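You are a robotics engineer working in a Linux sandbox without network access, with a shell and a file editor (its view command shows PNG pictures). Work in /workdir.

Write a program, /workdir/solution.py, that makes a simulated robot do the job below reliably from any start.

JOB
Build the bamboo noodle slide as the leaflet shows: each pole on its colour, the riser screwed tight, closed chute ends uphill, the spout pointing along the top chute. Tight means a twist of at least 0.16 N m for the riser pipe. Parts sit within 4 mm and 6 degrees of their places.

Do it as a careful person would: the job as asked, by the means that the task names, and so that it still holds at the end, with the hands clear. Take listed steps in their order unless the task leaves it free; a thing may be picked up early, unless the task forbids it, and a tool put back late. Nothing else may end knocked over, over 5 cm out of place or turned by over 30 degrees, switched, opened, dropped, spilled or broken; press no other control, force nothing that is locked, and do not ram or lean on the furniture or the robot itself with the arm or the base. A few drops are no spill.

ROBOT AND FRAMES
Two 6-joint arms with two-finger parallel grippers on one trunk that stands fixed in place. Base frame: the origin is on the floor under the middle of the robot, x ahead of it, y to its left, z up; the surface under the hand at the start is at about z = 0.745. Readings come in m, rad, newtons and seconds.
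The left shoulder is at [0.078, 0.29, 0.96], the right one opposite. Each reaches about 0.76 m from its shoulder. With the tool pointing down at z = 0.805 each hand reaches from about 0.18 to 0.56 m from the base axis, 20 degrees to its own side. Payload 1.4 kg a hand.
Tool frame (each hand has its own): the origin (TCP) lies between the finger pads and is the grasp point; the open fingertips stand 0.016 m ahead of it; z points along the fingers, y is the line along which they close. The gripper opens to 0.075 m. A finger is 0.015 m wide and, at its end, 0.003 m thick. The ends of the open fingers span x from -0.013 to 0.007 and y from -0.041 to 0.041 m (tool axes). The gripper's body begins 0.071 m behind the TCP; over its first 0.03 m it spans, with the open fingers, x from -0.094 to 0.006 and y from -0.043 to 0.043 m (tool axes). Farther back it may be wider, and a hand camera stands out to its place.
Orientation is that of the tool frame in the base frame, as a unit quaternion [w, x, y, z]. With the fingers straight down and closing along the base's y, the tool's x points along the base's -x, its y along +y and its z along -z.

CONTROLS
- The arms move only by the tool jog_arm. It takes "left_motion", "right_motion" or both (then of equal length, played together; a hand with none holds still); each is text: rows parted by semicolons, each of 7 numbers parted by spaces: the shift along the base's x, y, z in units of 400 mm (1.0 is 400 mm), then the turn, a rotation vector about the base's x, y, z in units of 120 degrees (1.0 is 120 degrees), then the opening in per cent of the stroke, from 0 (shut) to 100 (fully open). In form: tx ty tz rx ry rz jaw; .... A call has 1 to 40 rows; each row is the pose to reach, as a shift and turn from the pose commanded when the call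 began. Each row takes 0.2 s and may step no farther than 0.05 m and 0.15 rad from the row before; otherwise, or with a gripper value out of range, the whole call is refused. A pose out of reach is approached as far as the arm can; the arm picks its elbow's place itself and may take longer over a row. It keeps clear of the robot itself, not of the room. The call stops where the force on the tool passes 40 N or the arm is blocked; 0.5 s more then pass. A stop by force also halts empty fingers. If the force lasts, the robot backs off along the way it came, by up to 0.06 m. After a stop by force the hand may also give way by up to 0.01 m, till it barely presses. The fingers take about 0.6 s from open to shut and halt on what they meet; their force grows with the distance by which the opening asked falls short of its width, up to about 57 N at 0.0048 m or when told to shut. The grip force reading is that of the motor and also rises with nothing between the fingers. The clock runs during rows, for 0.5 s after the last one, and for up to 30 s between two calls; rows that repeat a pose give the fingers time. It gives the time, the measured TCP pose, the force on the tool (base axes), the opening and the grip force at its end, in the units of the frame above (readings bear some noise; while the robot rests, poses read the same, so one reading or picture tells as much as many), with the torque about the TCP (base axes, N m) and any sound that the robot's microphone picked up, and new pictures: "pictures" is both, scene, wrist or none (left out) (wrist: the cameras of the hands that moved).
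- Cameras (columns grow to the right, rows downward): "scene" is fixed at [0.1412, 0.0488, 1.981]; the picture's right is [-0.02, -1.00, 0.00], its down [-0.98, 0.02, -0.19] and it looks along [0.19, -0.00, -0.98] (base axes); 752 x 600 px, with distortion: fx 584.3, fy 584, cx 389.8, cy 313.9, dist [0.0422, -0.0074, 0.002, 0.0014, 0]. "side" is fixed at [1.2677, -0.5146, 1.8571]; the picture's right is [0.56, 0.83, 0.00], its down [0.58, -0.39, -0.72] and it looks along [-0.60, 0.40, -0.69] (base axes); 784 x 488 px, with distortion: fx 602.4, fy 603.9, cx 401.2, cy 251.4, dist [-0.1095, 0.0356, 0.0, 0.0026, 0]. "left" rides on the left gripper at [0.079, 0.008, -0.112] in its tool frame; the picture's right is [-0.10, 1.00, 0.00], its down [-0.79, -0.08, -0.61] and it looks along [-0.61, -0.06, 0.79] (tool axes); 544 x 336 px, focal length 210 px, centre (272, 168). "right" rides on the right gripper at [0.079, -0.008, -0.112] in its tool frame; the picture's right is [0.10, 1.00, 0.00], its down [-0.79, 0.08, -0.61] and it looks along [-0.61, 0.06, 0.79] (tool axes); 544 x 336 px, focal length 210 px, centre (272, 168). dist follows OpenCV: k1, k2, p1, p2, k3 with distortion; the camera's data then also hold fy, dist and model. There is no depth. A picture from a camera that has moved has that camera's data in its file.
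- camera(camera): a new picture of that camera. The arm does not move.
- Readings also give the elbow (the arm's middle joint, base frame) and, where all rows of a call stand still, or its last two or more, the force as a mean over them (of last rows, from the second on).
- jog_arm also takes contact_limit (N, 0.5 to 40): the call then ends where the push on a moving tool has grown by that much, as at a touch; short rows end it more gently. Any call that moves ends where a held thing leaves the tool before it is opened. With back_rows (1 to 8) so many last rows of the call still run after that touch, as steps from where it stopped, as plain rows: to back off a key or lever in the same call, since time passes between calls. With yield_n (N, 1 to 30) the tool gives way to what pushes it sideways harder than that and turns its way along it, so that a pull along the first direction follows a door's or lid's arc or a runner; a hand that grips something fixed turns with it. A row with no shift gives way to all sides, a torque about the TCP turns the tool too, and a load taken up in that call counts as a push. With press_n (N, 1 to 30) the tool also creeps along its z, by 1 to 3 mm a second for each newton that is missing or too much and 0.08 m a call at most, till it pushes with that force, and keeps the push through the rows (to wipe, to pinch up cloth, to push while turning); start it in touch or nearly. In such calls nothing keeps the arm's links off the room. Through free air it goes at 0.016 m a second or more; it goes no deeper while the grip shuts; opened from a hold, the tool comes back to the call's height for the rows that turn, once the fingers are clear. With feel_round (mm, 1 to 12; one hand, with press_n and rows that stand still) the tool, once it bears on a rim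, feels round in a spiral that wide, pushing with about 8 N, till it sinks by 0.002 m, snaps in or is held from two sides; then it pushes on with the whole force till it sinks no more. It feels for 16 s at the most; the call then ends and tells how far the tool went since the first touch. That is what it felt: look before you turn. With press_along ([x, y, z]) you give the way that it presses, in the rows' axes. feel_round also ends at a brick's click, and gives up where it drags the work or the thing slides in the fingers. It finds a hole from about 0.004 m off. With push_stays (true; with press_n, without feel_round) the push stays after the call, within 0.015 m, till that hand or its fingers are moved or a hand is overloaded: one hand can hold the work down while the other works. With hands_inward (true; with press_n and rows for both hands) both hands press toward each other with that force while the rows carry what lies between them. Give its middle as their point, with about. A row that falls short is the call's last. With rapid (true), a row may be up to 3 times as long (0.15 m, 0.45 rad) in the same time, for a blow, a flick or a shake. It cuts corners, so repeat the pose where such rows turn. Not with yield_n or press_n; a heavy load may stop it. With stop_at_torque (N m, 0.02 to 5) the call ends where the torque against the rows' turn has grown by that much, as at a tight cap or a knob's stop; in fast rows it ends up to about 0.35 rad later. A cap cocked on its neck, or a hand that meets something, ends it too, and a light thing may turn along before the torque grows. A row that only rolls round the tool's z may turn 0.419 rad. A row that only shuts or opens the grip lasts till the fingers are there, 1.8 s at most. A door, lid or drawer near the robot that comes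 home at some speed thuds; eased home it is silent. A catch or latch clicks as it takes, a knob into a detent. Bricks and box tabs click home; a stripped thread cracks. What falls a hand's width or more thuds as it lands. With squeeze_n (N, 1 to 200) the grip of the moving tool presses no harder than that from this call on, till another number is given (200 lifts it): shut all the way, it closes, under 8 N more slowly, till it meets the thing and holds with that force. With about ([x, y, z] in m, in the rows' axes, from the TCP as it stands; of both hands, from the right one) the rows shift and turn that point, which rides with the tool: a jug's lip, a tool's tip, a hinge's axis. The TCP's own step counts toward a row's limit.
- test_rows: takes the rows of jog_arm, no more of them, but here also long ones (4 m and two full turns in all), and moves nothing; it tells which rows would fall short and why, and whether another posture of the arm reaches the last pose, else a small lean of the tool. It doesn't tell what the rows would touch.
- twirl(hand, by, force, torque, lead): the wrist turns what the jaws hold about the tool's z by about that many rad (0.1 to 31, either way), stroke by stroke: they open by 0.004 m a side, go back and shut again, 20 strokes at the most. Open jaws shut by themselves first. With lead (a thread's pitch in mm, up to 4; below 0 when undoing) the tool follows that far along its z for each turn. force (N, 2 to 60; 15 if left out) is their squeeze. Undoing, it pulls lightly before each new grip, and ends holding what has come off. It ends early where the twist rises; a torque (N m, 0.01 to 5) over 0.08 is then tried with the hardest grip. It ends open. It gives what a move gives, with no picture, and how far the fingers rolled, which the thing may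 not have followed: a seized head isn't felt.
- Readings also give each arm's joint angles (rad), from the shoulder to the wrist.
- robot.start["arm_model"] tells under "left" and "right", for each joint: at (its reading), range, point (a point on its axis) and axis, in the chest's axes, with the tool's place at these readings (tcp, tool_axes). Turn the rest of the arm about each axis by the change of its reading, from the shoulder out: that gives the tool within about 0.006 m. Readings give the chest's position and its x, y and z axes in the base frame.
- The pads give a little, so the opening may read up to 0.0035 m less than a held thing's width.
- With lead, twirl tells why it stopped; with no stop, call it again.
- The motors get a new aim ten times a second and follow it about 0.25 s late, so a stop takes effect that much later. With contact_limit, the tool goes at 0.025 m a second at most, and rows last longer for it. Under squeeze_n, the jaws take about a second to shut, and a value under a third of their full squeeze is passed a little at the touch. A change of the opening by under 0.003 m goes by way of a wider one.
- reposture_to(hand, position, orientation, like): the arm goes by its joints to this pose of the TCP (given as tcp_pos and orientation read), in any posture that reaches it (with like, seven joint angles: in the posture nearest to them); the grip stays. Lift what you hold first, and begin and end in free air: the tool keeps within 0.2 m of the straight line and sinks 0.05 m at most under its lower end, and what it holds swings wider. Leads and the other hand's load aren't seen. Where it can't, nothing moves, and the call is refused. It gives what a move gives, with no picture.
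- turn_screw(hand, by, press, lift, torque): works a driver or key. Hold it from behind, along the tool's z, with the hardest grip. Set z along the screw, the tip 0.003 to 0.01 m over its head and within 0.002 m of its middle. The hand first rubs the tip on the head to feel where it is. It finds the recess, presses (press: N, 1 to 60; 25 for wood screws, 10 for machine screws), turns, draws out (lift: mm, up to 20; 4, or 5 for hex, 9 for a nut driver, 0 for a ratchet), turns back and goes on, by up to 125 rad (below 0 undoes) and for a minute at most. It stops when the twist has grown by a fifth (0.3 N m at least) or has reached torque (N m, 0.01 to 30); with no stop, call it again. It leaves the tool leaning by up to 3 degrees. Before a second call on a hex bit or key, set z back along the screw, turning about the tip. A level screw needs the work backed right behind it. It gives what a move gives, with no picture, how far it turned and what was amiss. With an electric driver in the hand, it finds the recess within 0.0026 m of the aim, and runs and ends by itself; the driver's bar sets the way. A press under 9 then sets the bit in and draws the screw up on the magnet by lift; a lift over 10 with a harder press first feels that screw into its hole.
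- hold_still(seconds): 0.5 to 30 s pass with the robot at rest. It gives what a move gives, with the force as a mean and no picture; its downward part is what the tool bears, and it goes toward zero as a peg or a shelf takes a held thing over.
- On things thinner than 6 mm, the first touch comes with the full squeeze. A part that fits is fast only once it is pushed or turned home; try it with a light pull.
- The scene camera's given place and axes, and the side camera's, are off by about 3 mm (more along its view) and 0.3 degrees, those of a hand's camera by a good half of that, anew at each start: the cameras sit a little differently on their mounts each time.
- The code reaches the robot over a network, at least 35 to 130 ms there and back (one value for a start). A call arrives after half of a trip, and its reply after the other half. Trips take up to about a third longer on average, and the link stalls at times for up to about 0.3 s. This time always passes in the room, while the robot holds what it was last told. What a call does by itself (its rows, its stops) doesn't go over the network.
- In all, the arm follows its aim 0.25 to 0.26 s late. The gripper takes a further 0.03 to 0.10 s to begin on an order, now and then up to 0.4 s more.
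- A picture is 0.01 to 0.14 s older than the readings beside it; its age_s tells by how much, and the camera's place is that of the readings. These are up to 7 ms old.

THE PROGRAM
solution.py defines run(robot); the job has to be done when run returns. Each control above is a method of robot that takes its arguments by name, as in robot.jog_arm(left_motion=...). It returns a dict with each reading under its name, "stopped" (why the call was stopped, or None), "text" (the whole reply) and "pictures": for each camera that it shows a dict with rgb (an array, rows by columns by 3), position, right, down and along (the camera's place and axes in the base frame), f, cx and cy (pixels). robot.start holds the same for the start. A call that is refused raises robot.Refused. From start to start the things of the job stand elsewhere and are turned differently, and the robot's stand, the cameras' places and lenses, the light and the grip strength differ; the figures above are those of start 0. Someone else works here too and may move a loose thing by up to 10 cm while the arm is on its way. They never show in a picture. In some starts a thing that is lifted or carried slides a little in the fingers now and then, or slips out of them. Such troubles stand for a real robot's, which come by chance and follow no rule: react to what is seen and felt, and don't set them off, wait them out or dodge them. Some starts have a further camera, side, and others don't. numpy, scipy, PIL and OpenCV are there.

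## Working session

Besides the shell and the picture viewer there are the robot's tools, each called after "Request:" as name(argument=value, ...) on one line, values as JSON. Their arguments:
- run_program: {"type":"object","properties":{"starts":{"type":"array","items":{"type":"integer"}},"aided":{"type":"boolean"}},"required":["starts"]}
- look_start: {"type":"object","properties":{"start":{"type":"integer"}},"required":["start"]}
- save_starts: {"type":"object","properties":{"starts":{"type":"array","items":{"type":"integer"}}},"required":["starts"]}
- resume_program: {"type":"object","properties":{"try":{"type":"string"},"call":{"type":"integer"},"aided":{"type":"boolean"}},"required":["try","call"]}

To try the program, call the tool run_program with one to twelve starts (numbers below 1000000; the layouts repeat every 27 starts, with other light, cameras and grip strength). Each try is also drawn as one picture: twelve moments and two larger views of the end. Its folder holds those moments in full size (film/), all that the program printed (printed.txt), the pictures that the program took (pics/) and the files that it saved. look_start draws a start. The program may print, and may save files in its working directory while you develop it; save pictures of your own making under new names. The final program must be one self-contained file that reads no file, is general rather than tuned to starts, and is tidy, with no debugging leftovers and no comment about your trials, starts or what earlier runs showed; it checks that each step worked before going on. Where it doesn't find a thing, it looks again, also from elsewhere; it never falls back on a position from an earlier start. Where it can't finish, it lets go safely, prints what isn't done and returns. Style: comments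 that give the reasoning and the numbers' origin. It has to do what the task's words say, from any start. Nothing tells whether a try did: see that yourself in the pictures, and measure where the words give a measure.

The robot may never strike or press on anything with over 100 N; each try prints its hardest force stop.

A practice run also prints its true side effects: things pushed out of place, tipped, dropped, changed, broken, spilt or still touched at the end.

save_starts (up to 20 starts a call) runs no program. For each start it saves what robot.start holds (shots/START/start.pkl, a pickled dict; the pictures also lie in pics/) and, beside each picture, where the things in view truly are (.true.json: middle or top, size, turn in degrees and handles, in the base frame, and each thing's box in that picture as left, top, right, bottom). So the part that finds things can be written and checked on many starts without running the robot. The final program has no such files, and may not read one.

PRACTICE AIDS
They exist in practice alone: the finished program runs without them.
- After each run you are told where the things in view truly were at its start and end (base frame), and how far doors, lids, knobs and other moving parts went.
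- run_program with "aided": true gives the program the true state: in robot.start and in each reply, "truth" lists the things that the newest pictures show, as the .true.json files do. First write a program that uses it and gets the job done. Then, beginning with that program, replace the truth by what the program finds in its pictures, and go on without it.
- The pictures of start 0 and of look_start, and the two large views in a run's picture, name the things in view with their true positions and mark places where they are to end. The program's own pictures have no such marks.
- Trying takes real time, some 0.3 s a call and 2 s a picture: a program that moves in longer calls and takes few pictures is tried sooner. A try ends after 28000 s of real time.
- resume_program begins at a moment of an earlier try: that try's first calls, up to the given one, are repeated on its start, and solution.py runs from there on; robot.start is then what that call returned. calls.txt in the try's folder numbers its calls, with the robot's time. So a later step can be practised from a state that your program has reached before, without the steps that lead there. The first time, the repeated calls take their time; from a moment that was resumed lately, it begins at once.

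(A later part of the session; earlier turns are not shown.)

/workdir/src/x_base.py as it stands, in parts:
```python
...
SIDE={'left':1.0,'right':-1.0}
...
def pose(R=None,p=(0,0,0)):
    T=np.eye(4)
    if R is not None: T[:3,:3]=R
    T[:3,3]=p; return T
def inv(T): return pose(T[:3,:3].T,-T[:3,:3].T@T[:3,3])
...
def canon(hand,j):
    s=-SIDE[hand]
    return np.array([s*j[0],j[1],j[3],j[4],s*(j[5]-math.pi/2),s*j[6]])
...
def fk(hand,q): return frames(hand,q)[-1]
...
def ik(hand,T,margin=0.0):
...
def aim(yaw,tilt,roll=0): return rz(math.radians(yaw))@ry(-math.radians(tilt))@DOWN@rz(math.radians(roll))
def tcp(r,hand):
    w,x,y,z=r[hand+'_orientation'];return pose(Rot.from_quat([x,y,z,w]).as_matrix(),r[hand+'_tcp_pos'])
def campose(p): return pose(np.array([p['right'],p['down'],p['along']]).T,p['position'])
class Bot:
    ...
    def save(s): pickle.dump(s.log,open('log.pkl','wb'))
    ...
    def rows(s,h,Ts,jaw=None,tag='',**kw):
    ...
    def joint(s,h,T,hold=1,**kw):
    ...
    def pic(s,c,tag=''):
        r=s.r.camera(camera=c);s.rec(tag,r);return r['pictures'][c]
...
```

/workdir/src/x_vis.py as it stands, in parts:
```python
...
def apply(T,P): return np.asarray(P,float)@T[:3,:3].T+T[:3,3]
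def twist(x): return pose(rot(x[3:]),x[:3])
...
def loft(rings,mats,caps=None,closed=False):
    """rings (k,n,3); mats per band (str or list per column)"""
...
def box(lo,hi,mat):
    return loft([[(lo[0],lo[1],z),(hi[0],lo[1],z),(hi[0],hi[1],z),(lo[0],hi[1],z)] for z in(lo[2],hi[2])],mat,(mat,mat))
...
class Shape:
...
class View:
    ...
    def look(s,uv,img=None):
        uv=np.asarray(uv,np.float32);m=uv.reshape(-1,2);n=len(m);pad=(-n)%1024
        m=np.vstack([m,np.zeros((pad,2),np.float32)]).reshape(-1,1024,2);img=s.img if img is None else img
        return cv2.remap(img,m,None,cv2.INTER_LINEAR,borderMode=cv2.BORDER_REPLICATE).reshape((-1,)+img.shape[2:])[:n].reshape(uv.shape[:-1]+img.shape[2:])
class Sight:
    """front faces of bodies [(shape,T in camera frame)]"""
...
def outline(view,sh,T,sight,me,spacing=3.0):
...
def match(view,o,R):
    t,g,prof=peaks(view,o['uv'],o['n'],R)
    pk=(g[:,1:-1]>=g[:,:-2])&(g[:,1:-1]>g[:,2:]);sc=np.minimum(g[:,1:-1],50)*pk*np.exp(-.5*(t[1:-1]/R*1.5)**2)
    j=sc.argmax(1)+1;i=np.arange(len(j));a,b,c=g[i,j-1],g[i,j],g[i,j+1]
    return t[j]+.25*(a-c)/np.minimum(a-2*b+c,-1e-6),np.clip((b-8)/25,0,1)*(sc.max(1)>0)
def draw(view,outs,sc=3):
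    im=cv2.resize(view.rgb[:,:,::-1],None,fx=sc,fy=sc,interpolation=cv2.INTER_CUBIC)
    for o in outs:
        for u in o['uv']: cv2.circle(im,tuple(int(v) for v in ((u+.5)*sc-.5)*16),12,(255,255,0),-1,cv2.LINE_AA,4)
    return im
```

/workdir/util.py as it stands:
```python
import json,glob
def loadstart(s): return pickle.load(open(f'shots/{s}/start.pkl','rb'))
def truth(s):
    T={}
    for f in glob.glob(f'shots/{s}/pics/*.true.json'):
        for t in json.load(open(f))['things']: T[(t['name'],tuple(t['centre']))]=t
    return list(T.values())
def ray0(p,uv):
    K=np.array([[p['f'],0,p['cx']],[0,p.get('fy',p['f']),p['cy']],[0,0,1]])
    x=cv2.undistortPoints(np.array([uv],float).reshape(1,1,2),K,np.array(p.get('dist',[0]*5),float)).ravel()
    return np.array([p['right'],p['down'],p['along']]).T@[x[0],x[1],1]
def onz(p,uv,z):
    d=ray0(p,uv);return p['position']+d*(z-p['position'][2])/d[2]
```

View /workdir/v/m.png

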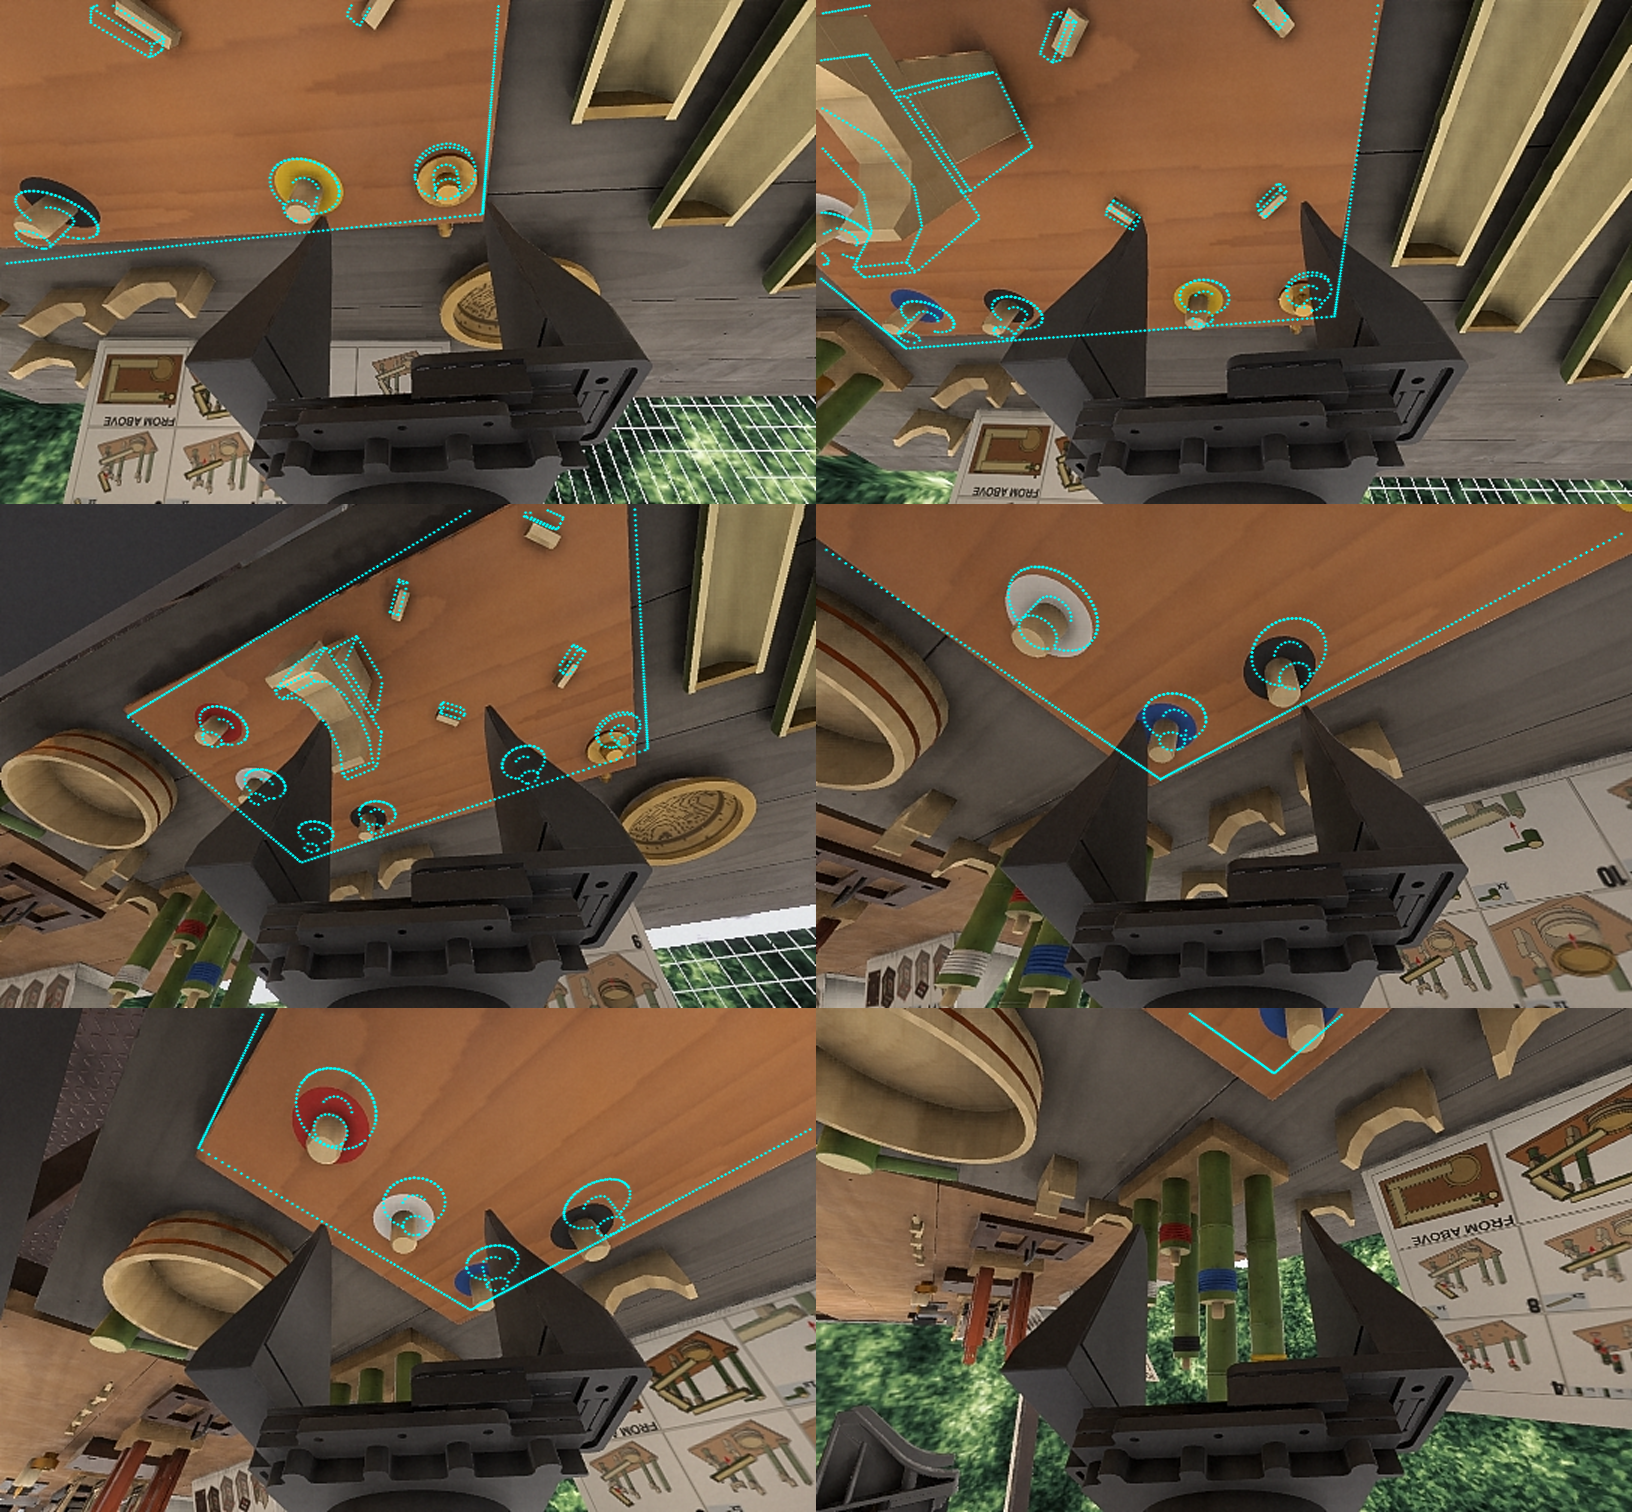

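```bash
cd /workdir; cat > src/e2.py <<'E'
def run(robot):
    b=Bot(robot);rng=np.random.default_rng(1)
    tr={t['name']:t for t in robot.start['truth']}
    c=np.array(tr['slide board']['centre']);rk=np.array(tr['red banded pole']['centre'])
    HP=np.array([(0,0,.016),(.09,0,-.112),(.006,.09,-.07),(.006,-.09,-.07),(-.094,.09,-.07),(-.094,-.09,-.07),(-.044,0,-.2)])
    def free(T):
        P=HP@T[:3,:3].T+T[:3,3]
        return P[:,2].min()>.875 and not ((P[:,0]>rk[0]-.07)&(P[:,1]<rk[1]+.13)&(P[:,2]<1.08)).any() and P[:,0].max()<.6 and P[:,0].min()>.17
    def pathfree(h,T):
        a=ik(h,b.cmd[h],-.2);q=ik(h,T,.05)
        return q is not None and all(free(fk(h,a+(q-a)*t)) for t in np.linspace(0.1,1,12))
    feats=np.array([(-.078,-.139),(-.005,-.155),(.084,-.155),(.088,-.071),(.088,.098),(.087,.185),(-.1,.057),(-.1,.157),(0,.057),(0,.157)])+c[:2]-[.008,0]
    park={'left':pose(aim(70,20),[.17,.56,1.0]),'right':pose(aim(-70,20),[.17,-.56,1.0])}
    try:
        for h,o in(('left','right'),('right','left')):
            b.joint(o,park[o])
            mount=inv(tcp(robot.start,h))@campose(robot.start['pictures'][h])
            n=0
            for tries in range(40000):
                p=np.array([rng.uniform(.22,.5),c[1]+rng.uniform(-.25,.25),rng.uniform(.88,1.03)])
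                yaw=math.degrees(math.atan2(p[1]-.3*SIDE[h],p[0]-.06))
                T=pose(aim(yaw+rng.uniform(-40,40),rng.uniform(-5,55),rng.uniform(-90,90)*(n%2)),p)
                if not pathfree(h,T): continue
                C=inv(T@mount);P=np.c_[feats,np.full(10,.763)]@C[:3,:3].T+C[:3,3];uv=P[:,:2]/P[:,2:]*210+[272,168]
                vis=(P[:,2]>0)&(uv[:,0]>20)&(uv[:,0]<524)&(uv[:,1]>15)&((uv[:,1]<150)|((abs(uv[:,0]-272)>130)&(uv[:,1]<300))|((abs(uv[:,0]-272)<40)&(uv[:,1]<225)))
                if vis.sum()<5 or vis[:6].sum()<3: continue
                b.joint(h,T,pictures='wrist',tag='cal');n+=1
                if n in(3,8):
                    for d in((.015,0,0),(-.015,0,0),(0,.015,0),(0,-.015,0),(0,0,.015),(0,0,-.01)):
                        b.rows(h,[pose(None,d)@T]*2+[T]*2,pictures='wrist',tag='back')
                if n==2:
                    for j in(75,50,25,0,100): b.rows(h,[T]*4,jaw=j,pictures='wrist',tag='jaw')
                if n>=26: break
            b.joint(h,park[h])
        b.pic('scene','clear');b.pic('side','clear')
        b.joint('right',pose(aim(30,60),[.27,-.15,1.1]))
        for R,roll in((60,0),(60,-90),(60,90),(10,0)):
            b.joint('right',pose(aim(20,R,roll),[.36,-.12,1.0]))
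            b.joint('left',pose(aim(-75,70),[.33,.06,1.04]),pictures='wrist',tag='hand')
    finally: b.save()
E
cat src/x_base.py src/e2.py > solution.py
```

```text
(no output)
```

Request:
run_program(starts=[21,4,8], aided=true)

```text
start 21: the program ran to its end; ended at 132 s after 58 calls; force stops 0; side effects: none; picture: runs/005_start21/film.png
truly, at the start (base frame, m): slide board middle [0.404, -0.037, 0.803], turned -91.0 degrees; medium chute middle [0.428, 0.316, 0.757], turned 177.0 degrees; short chute middle [0.357, 0.235, 0.757], turned -177.0 degrees; long chute middle [0.449, 0.393, 0.757], turned -179.0 degrees; red banded pole middle [0.523, -0.376, 0.808], turned -87.0 degrees; chute fork middle [0.633, -0.523, 0.765], turned -66.0 degrees; blue banded pole middle [0.52, -0.316, 0.836], turned -87.0 degrees; chute fork middle [0.407, -0.331, 0.765], turned 152.0 degrees; white banded pole middle [0.527, -0.436, 0.831], turned -87.0 degrees; chute fork middle [0.717, -0.415, 0.765], turned 125.0 degrees; yellow banded pole middle [0.58, -0.313, 0.87], turned -87.0 degrees; chute fork middle [0.444, -0.43, 0.765], turned 17.0 degrees; black banded pole middle [0.587, -0.432, 0.859], turned -87.0 degrees; chute fork middle [0.511, -0.55, 0.765], turned -82.0 degrees; bamboo spout middle [0.353, -0.455, 0.762], turned 2.0 degrees; wooden tub middle [0.297, -0.338, 0.769], turned -91.0 degrees
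truly, at the end (base frame, m): slide board middle [0.404, -0.037, 0.803], turned -91.0 degrees; medium chute middle [0.428, 0.316, 0.757], turned 177.0 degrees; short chute middle [0.357, 0.235, 0.757], turned -177.0 degrees; long chute middle [0.449, 0.393, 0.757], turned -179.0 degrees; red banded pole middle [0.523, -0.376, 0.808], turned -87.0 degrees; chute fork middle [0.633, -0.523, 0.765], turned -66.0 degrees; blue banded pole middle [0.52, -0.316, 0.836], turned -87.0 degrees; chute fork middle [0.407, -0.331, 0.765], turned 152.0 degrees; white banded pole middle [0.527, -0.436, 0.831], turned -87.0 degrees; chute fork middle [0.717, -0.415, 0.765], turned 125.0 degrees; yellow banded pole middle [0.58, -0.313, 0.87], turned -87.0 degrees; chute fork middle [0.444, -0.43, 0.765], turned 17.0 degrees; black banded pole middle [0.587, -0.432, 0.859], turned -87.0 degrees; chute fork middle [0.511, -0.55, 0.765], turned -82.0 degrees; bamboo spout middle [0.353, -0.455, 0.762], turned 2.0 degrees; wooden tub middle [0.297, -0.338, 0.769], turned -91.0 degrees

start 4: the program ran to its end; ended at 151 s after 58 calls; force stops 0; side effects: none; picture: runs/005_start4/film.png
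truly, at the start (base frame, m): slide board middle [0.336, 0.008, 0.803], turned -86.0 degrees; medium chute middle [0.36, 0.355, 0.757], turned -180.0 degrees; short chute middle [0.29, 0.28, 0.757], turned 180.0 degrees; long chute middle [0.456, 0.478, 0.757], turned -160.0 degrees; red banded pole middle [0.508, -0.326, 0.808], turned -91.0 degrees; chute fork middle [0.528, -0.067, 0.765], turned -155.0 degrees; blue banded pole middle [0.509, -0.266, 0.836], turned -91.0 degrees; chute fork middle [0.397, -0.258, 0.765], turned -127.0 degrees; white banded pole middle [0.507, -0.386, 0.831], turned -91.0 degrees; chute fork middle [0.427, -0.342, 0.765], turned -66.0 degrees; yellow banded pole middle [0.569, -0.267, 0.87], turned -91.0 degrees; chute fork middle [0.4, -0.419, 0.765], turned 136.0 degrees; black banded pole middle [0.567, -0.387, 0.859], turned -91.0 degrees; chute fork middle [0.606, -0.459, 0.765], turned 68.0 degrees; bamboo spout middle [0.256, -0.44, 0.762], turned 169.0 degrees; wooden tub middle [0.257, -0.305, 0.769], turned -86.0 degrees
truly, at the end (base frame, m): slide board middle [0.336, 0.008, 0.803], turned -86.0 degrees; medium chute middle [0.36, 0.355, 0.757], turned -180.0 degrees; short chute middle [0.29, 0.28, 0.757], turned 180.0 degrees; long chute middle [0.456, 0.478, 0.757], turned -160.0 degrees; red banded pole middle [0.508, -0.326, 0.808], turned -91.0 degrees; chute fork middle [0.528, -0.067, 0.765], turned -155.0 degrees; blue banded pole middle [0.509, -0.266, 0.836], turned -91.0 degrees; chute fork middle [0.397, -0.258, 0.765], turned -127.0 degrees; white banded pole middle [0.507, -0.386, 0.831], turned -91.0 degrees; chute fork middle [0.427, -0.342, 0.765], turned -66.0 degrees; yellow banded pole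 middle [0.569, -0.267, 0.87], turned -91.0 degrees; chute fork middle [0.4, -0.419, 0.765], turned 136.0 degrees; black banded pole middle [0.567, -0.387, 0.859], turned -91.0 degrees; chute fork middle [0.606, -0.459, 0.765], turned 68.0 degrees; bamboo spout middle [0.256, -0.44, 0.762], turned 169.0 degrees; wooden tub middle [0.257, -0.305, 0.769], turned -86.0 degrees

start 8: the program ran to its end; ended at 146 s after 58 calls; force stops 0; side effects: none; picture: runs/005_start8/film.png
truly, at the start (base frame, m): slide board middle [0.338, -0.012, 0.803], turned -90.0 degrees; medium chute middle [0.363, 0.359, 0.757], turned -179.0 degrees; short chute middle [0.293, 0.268, 0.757], turned -172.0 degrees; long chute middle [0.335, 0.484, 0.757], turned -169.0 degrees; red banded pole middle [0.506, -0.329, 0.808], turned -89.0 degrees; chute fork middle [0.525, -0.475, 0.765], turned 41.0 degrees; blue banded pole middle [0.505, -0.269, 0.836], turned -89.0 degrees; chute fork middle [0.547, -0.066, 0.765], turned -36.0 degrees; white banded pole middle [0.506, -0.389, 0.831], turned -89.0 degrees; chute fork middle [0.679, -0.279, 0.765], turned 103.0 degrees; yellow banded pole middle [0.565, -0.268, 0.87], turned -89.0 degrees; chute fork middle [0.388, -0.277, 0.765], turned -88.0 degrees; black banded pole middle [0.566, -0.388, 0.859], turned -89.0 degrees; chute fork middle [0.356, -0.485, 0.765], turned -80.0 degrees; bamboo spout middle [0.43, -0.391, 0.762], turned -60.0 degrees; wooden tub middle [0.258, -0.319, 0.769], turned -93.0 degrees
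truly, at the end (base frame, m): slide board middle [0.338, -0.012, 0.803], turned -90.0 degrees; medium chute middle [0.363, 0.359, 0.757], turned -179.0 degrees; short chute middle [0.293, 0.268, 0.757], turned -172.0 degrees; long chute middle [0.335, 0.484, 0.757], turned -169.0 degrees; red banded pole middle [0.506, -0.329, 0.808], turned -89.0 degrees; chute fork middle [0.525, -0.475, 0.765], turned 41.0 degrees; blue banded pole middle [0.505, -0.269, 0.836], turned -89.0 degrees; chute fork middle [0.547, -0.066, 0.765], turned -36.0 degrees; white banded pole middle [0.506, -0.389, 0.831], turned -89.0 degrees; chute fork middle [0.679, -0.279, 0.765], turned 103.0 degrees; yellow banded pole middle [0.565, -0.268, 0.87], turned -89.0 degrees; chute fork middle [0.388, -0.277, 0.765], turned -88.0 degrees; black banded pole middle [0.566, -0.388, 0.859], turned -89.0 degrees; chute fork middle [0.356, -0.485, 0.765], turned -80.0 degrees; bamboo spout middle [0.43, -0.391, 0.762], turned -60.0 degrees; wooden tub middle [0.258, -0.319, 0.769], turned -93.0 degrees
```

```bash
cd /workdir; ls runs
```

```text
003_start21
004_start0
005_start21
005_start4
005_start8
```

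```bash
cd /workdir; cat > t.py <<'E'
for f in('src/x_base.py','util.py','src/x_vis.py','shp0.py'): exec(open(f).read())
log=pickle.load(open('runs/005_start21/log.pkl','rb'))
ims=[]
for L in log:
    if L['tag'] in('jaw','hand') and L['r'].get('pictures'):
        for c,p in L['r']['pictures'].items():
            if c=='left':
                print(L['tag'],L['r']['left_gripper_width']);ims.append(cv2.resize((255*(p['rgb'][:,:,::-1]/255.)**.6).astype(np.uint8),None,fx=1.5,fy=1.5,interpolation=cv2.INTER_CUBIC))
ims=[ims[i] for i in(4,1,3,5,6,7,8)]+[ims[0]]
cv2.imwrite('v/m.png',np.vstack([np.hstack(ims[i:i+2]) for i in(0,2,4,6)]))
print(log[5]['r']['text'])
E
python3 t.py
```

```text
jaw 0.056
jaw 0.0379
jaw 0.019
jaw 0.0
jaw 0.0749
hand 0.0749
hand 0.0749
hand 0.0749
hand 0.0749
clock: 10.2
left_tcp_pos: [0.2807, 0.0323, 1.0005]
left_orientation: [0.036, 0.09, 0.995, -0.005]
left_wrist_force: [-1.0, 1.4, -0.7]
left_mean force: [-1.97, 2.2, -1.78]
left_moment: [-0.03, -0.03, -0.01]
left_gripper_width: 0.0379
left_grip_force: 0.1
left_joint angles: [0.826, 0.379, 0.0, 1.281, 1.421, 1.613, 0.644]
left_elbow: [0.1401, 0.214, 1.2049]
right_tcp_pos: [0.1694, -0.5581, 0.9997]
right_orientation: [0.138, 0.564, 0.808, -0.097]
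right_wrist_force: [0.2, 1.0, 0.2]
right_mean force: [0.05, 0.52, 0.12]
right_moment: [0.02, 0.01, -0.01]
right_gripper_width: 0.075
right_grip_force: 0.1
right_joint angles: [-1.166, -0.11, 0.0, 1.848, 1.068, 1.59, 0.049]
right_elbow: [0.0561, -0.2921, 1.222]
left joints allow a turn about the tool's z of: [2.793, -1.396]
chest position: [-0.0001, -0.0001, 0.96]
chest axes: [[1.0, 0.0, 0.0], [0.0, 1.0, 0.0], [0.0, 0.0, 1.0]]
```

View /workdir/v/m.png

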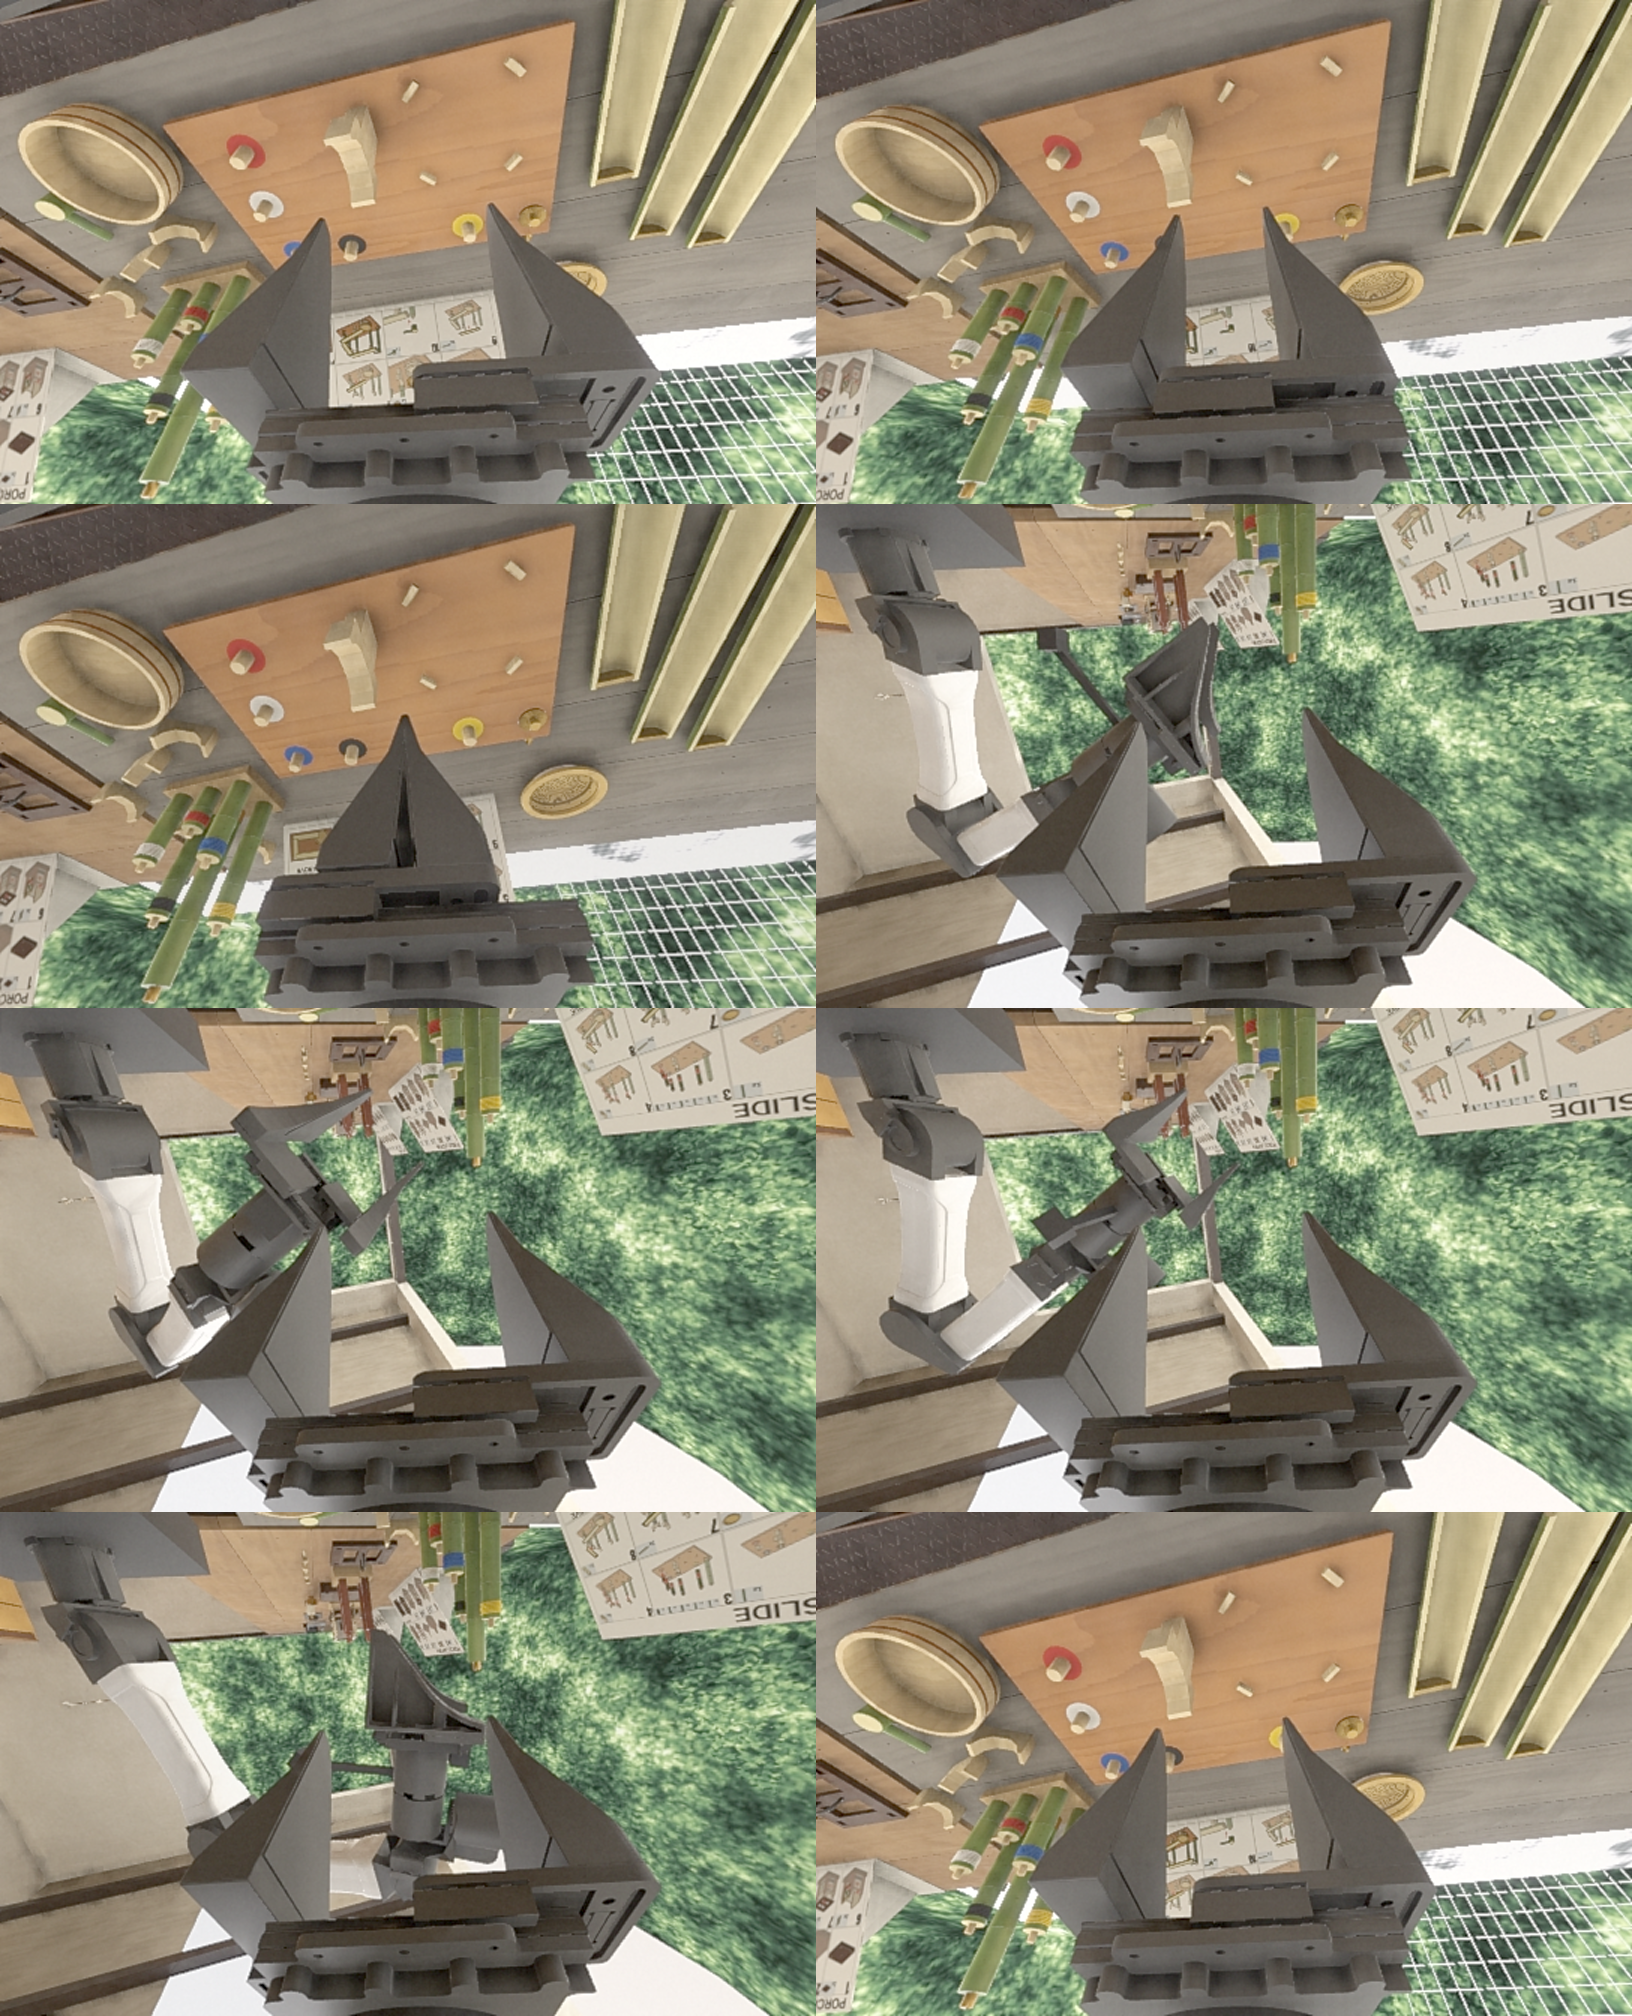

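```bash
cd /workdir; cat > bundle.py <<'E'
def bundle(build,par,free,views,Rs=(4,3,2,2),sig=.003,quiet=False):
    """views: dicts v(View),T(cam pose in world),prior (sp,sr) or None=fixed,info; build(par,info)->[(shape,Tworld,use)]"""
    par=dict(par);n=len(free)
    for R in Rs:
        cache={}
        def built(p,key,info):
            k=(key,info.get('key'))
            if k not in cache: cache[k]=build(p,info)
            return cache[k]
        data=[]
        for w in views:
            v=w['v'];B=built(par,None,w);Ci=inv(w['T']);rel=[(sh,Ci@T) for sh,T,_ in B];S=Sight(rel);JJ=[];rr=[];WW=[];w['O']=[]
            for i,(sh,T) in enumerate(rel):
                if not B[i][2]: continue
                o=outline(v,sh,T,S,i)
                if len(o['uv'])==0: continue
                d,wt=match(v,o,R);w['O'].append(o)
                if w.get('mask') is not None: wt=wt*(v.look(o['uv'],w['mask'])<.01)
                if callable(B[i][2]): wt=wt*B[i][2](o)
                P=apply(T,o['P']);g=np.c_[o['n']*v.f/P[:,2:],-(o['n']*v.f*P[:,:2]).sum(1)/P[:,2]**2];Jp=np.zeros((len(P),n))
                E=sh.E[o['e']]
                for k,name in enumerate(free):
                    s2,T2,_=built({**par,name:par[name]+1e-4},name,w)[i]
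                    Jp[:,k]=(g*(apply(Ci@T2,s2.V[E[:,0]]*(1-o['t'])+s2.V[E[:,1]]*o['t'])-P)).sum(1)/1e-4
                JJ.append(np.c_[g,np.cross(P,g),Jp]);rr.append(d);WW.append(wt)
            if JJ: data.append((w,np.vstack(JJ),np.concatenate(rr),np.concatenate(WW)))
        xs=[np.zeros(6+n) for _ in data]
        for it in range(5):
            Hs=np.eye(n)/sig**2;gs=np.zeros(n);keep=[]
            for (w,J,r,W),x in zip(data,xs):
                ww=W/(1+((r-J@x)/(R/5))**2);H=J.T@(J*ww[:,None]);g=J.T@(ww*r);pr=w.get('prior') or (1e-7,1e-7)
                A=np.linalg.inv(H[:6,:6]+np.diag([pr[0]**-2]*3+[pr[1]**-2]*3));Hs+=H[6:,6:]-H[6:,:6]@A@H[:6,6:];gs+=g[6:]-H[6:,:6]@A@g[:6];keep.append((A,H,g));w['H']=H[:6,:6]
            dp=np.linalg.solve(Hs,gs) if n else np.zeros(0)
            xs=[np.r_[A@(g[:6]-H[:6,6:]@dp),dp] for A,H,g in keep]
        for (w,J,r,W),x in zip(data,xs):
            w['T']=w['T']@inv(twist(x[:6]));e=np.abs(r-J@x)[W>.3];w['res']=np.median(e) if len(e) else 9;w['inl']=(e<.7).mean() if len(e) else 0;w['n']=len(e)
        for k,name in enumerate(free): par[name]+=dp[k]
    if not quiet:
        sd=np.sqrt(np.diag(np.linalg.inv(Hs))) if n else []
        print(' '.join(f'{k}={par[k]*1e3:.2f}({s*1e3:.2f})' for k,s in zip(free,sd)))
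        print('res',np.median([w.get('res',9) for w in views]),'inl',np.median([w.get('inl',0) for w in views]))
    return par
def sheet(ims,cols,out='v/m.png'):
    h=max(i.shape[0] for i in ims);w=max(i.shape[1] for i in ims);W=np.zeros((h*((len(ims)+cols-1)//cols),w*cols,3),np.uint8)
    for k,i in enumerate(ims): W[k//cols*h:k//cols*h+i.shape[0],k%cols*w:k%cols*w+i.shape[1]]=i
    cv2.imwrite(out,W)
def bright(im,g=.65): return (255*(im/255.)**g).astype(np.uint8)
E
cat > t.py <<'E'
for f in('src/x_base.py','util.py','src/x_vis.py','shp0.py','bundle.py'): exec(open(f).read())
log=pickle.load(open('runs/005_start21/log.pkl','rb'))
L=[l for l in log if l['tag']=='jaw' and 'left' in l['r']['pictures']]
v=View(L[4]['r']['pictures']['left']);M=inv(fk('left',canon('left',L[4]['r']['left_joint angles'])))@v.T
def tri(a,b,dy):
    da=M[:3,:3]@[*((np.array(a)/1.5-.5-v.c)/v.f),1];db=M[:3,:3]@[*((np.array(b)/1.5-.5-v.c)/v.f),1]
    s=np.linalg.lstsq(np.c_[da,-db],-np.array([0,dy,0]),rcond=None)[0];return M[:3,3]+da*s[0]
print('tipL',tri((321,218),(403,211),.0375),'tipR',tri((492,203),(405,211),-.0375))
print('cornerL',tri((181,370),(316,365),.0375),'cornerR',tri((660,370),(499,384),-.0375))
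print('kinkL',tri((261,344),(393,339),.0375),'kinkR',tri((552,326),(414,338),-.0375))
print('bulgeR',tri((623,317),(480,319),-.0375))
def onplane(a,ax,val):
    d=M[:3,:3]@[*((np.array(a)/1.5-.5-v.c)/v.f),1];return M[:3,3]+d*(val-M[ax,3])/d[ax]
for a in((328,235),(331,270),(331,330),(330,405)): print(a,onplane(a,1,-.0375))
for a in((487,220),(487,260),(492,310),(503,360)): print(a,onplane(a,1,.0375))
for a in((300,255),(270,290),(225,335),(181,370),(520,230),(570,275),(623,317),(660,370),(416,366),(500,360)): print(a,onplane(a,0,.006))
for a in((265,410),(590,400),(247,470),(600,465)): print(a,onplane(a,2,-.078))
E
python3 t.py
```

```text
tipL [ 0.0068 -0.0393  0.0112] tipR [0.0089 0.0368 0.0081]
cornerL [ 0.0068 -0.0614 -0.0635] cornerR [ 0.0058  0.0597 -0.07  ]
kinkL [ 0.0075 -0.0411 -0.0571] kinkR [ 0.0068  0.0395 -0.0564]
bulgeR [ 0.0082  0.0579 -0.0559]
(328, 235) [-0.0009 -0.0375  0.0084]
(331, 270) [-0.0141 -0.0375 -0.0011]
(331, 330) [-0.0309 -0.0375 -0.0223]
(330, 405) [-0.0487 -0.0375 -0.0469]
(487, 220) [-0.0062  0.0375  0.0183]
(487, 260) [-0.0264  0.0375  0.0125]
(492, 310) [-0.0441  0.0375 -0.0053]
(503, 360) [-0.0491  0.0375 -0.0302]
(300, 255) [ 0.006  -0.0422 -0.0146]
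(270, 290) [ 0.006  -0.0476 -0.0335]
(225, 335) [ 0.006  -0.0549 -0.0519]
(181, 370) [ 0.006  -0.0622 -0.063 ]
(520, 230) [ 0.006   0.0441 -0.0093]
(570, 275) [ 0.006   0.0524 -0.0363]
(623, 317) [ 0.006   0.0595 -0.0542]
(660, 370) [ 0.006   0.0595 -0.0701]
(416, 366) [ 0.006   0.0024 -0.0657]
(500, 360) [ 0.006   0.0237 -0.0653]
(265, 410) [ 0.0116 -0.0306 -0.078 ]
(590, 400) [ 0.0094  0.0393 -0.078 ]
(247, 470) [-0.0229 -0.0493 -0.078 ]
(600, 465) [-0.0284  0.0515 -0.078 ]
```

```bash
cd /workdir; cat >> shp0.py <<'E'
FZ=[.014,.008,-.004,-.022,-.04,-.056,-.066]
HPAR=dict(fx0=.007,fx1=.007,tipz=.014,**{f'b{i}':v for i,v in enumerate([.004,-.004,-.017,-.031,-.045,-.065,-.09])},**{f't{i}':v for i,v in enumerate([.002,.003,.004,.007,.013,.022,.024])})
def finger(p,s):
    rings=[]
    for i,z in enumerate(FZ):
        z=p['tipz'] if i==0 else z
        f=p['fx0']+(p['fx1']-p['fx0'])*i/6;b=p[f'b{i}'];t=p[f't{i}']
        r=[(f,0,z),(f,t,z),(b,.002,z),(b,0,z)];r=[(x,s*y,z) for x,y,z in r]
        rings.append(r if s>0 else r[::-1])
    return Shape(loft(rings[::-1],'hand',('hand','hand')))
PALM=Shape(box((-.09,-.04,-.1),(.012,.04,-.066),'hand'),box((-.09,-.055,-.1),(-.02,.055,-.07),'hand'))
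def handbodies(p,w,T=np.eye(4),use=True): return [(finger(p,s),T@pose(None,(0,s*w/2,0)),use) for s in(1,-1)]+[(PALM,T,False)]
E
cat > t.py <<'E'
for f in('src/x_base.py','util.py','src/x_vis.py','shp0.py','bundle.py'): exec(open(f).read())
views=[]
for s in range(27):
    st=loadstart(s)
    for h in SIDE:
        v=View(st['pictures'][h]);M=inv(fk(h,canon(h,st[h+'_joint angles'])))@v.T
        views.append(dict(v=v,T=M,M=M,prior=None,key=0,h=h,w=.075))
def build(p,i): 
    sil=lambda o:((o['own']==-1).any(0)&(o['P'][:,2]>-.062))*1.
    return handbodies(p,i['w'],use=sil)
free=[k for k in HPAR if k not in('fx0','fx1','b6','t6')]
p=bundle(build,HPAR,free,views,Rs=(8,6,4,3))
for w in views: w['prior']=(.002,.003)
p=bundle(build,p,free,views,Rs=(4,3,2))
for h in SIDE:
    W=[w for w in views if w['h']==h]
    g=np.array([w['M'][:3,3] for w in W])*1e3;t=np.array([w['T'][:3,3] for w in W])*1e3
    print(h,g.mean(0),g.std(0),t.mean(0),t.std(0),(t-g).std(0))
sheet([bright(draw(w['v'],w['O'],3))[350:900,330:1380] for w in views[:4]],2)
pickle.dump(p,open('hpar.pkl','wb'))
E
python3 t.py
```

```text
tipz=15.21(0.17) b0=-5.23(0.61) b1=-12.81(0.35) b2=-21.42(0.24) b3=-32.55(0.23) b4=-45.30(0.82) b5=-65.00(3.00) t0=0.74(0.20) t1=3.26(0.10) t2=5.06(0.07) t3=10.70(0.06) t4=18.91(0.05) t5=24.10(0.05)
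res 1.1861184478344926 inl 0.30157342657342656
tipz=14.08(0.18) b0=-4.46(0.44) b1=-10.66(0.28) b2=-19.98(0.21) b3=-31.17(0.21) b4=-43.25(0.59) b5=-65.00(3.00) t0=2.13(0.16) t1=3.58(0.10) t2=5.17(0.10) t3=10.85(0.12) t4=18.67(0.12) t5=25.03(0.11)
res 0.18259065769113234 inl 0.905234348272323
left [  78.904     7.6896 -111.3213] [0.3507 0.4113 0.2672] [  79.579     7.8259 -113.0021] [0.8778 0.8889 1.6826] [1.0028 1.0227 1.6733]
right [  79.1079   -7.6997 -112.7232] [0.6948 0.6804 0.1788] [  79.4159   -7.6085 -113.0999] [1.304  0.9609 1.5887] [1.2859 1.1459 1.5807]
```

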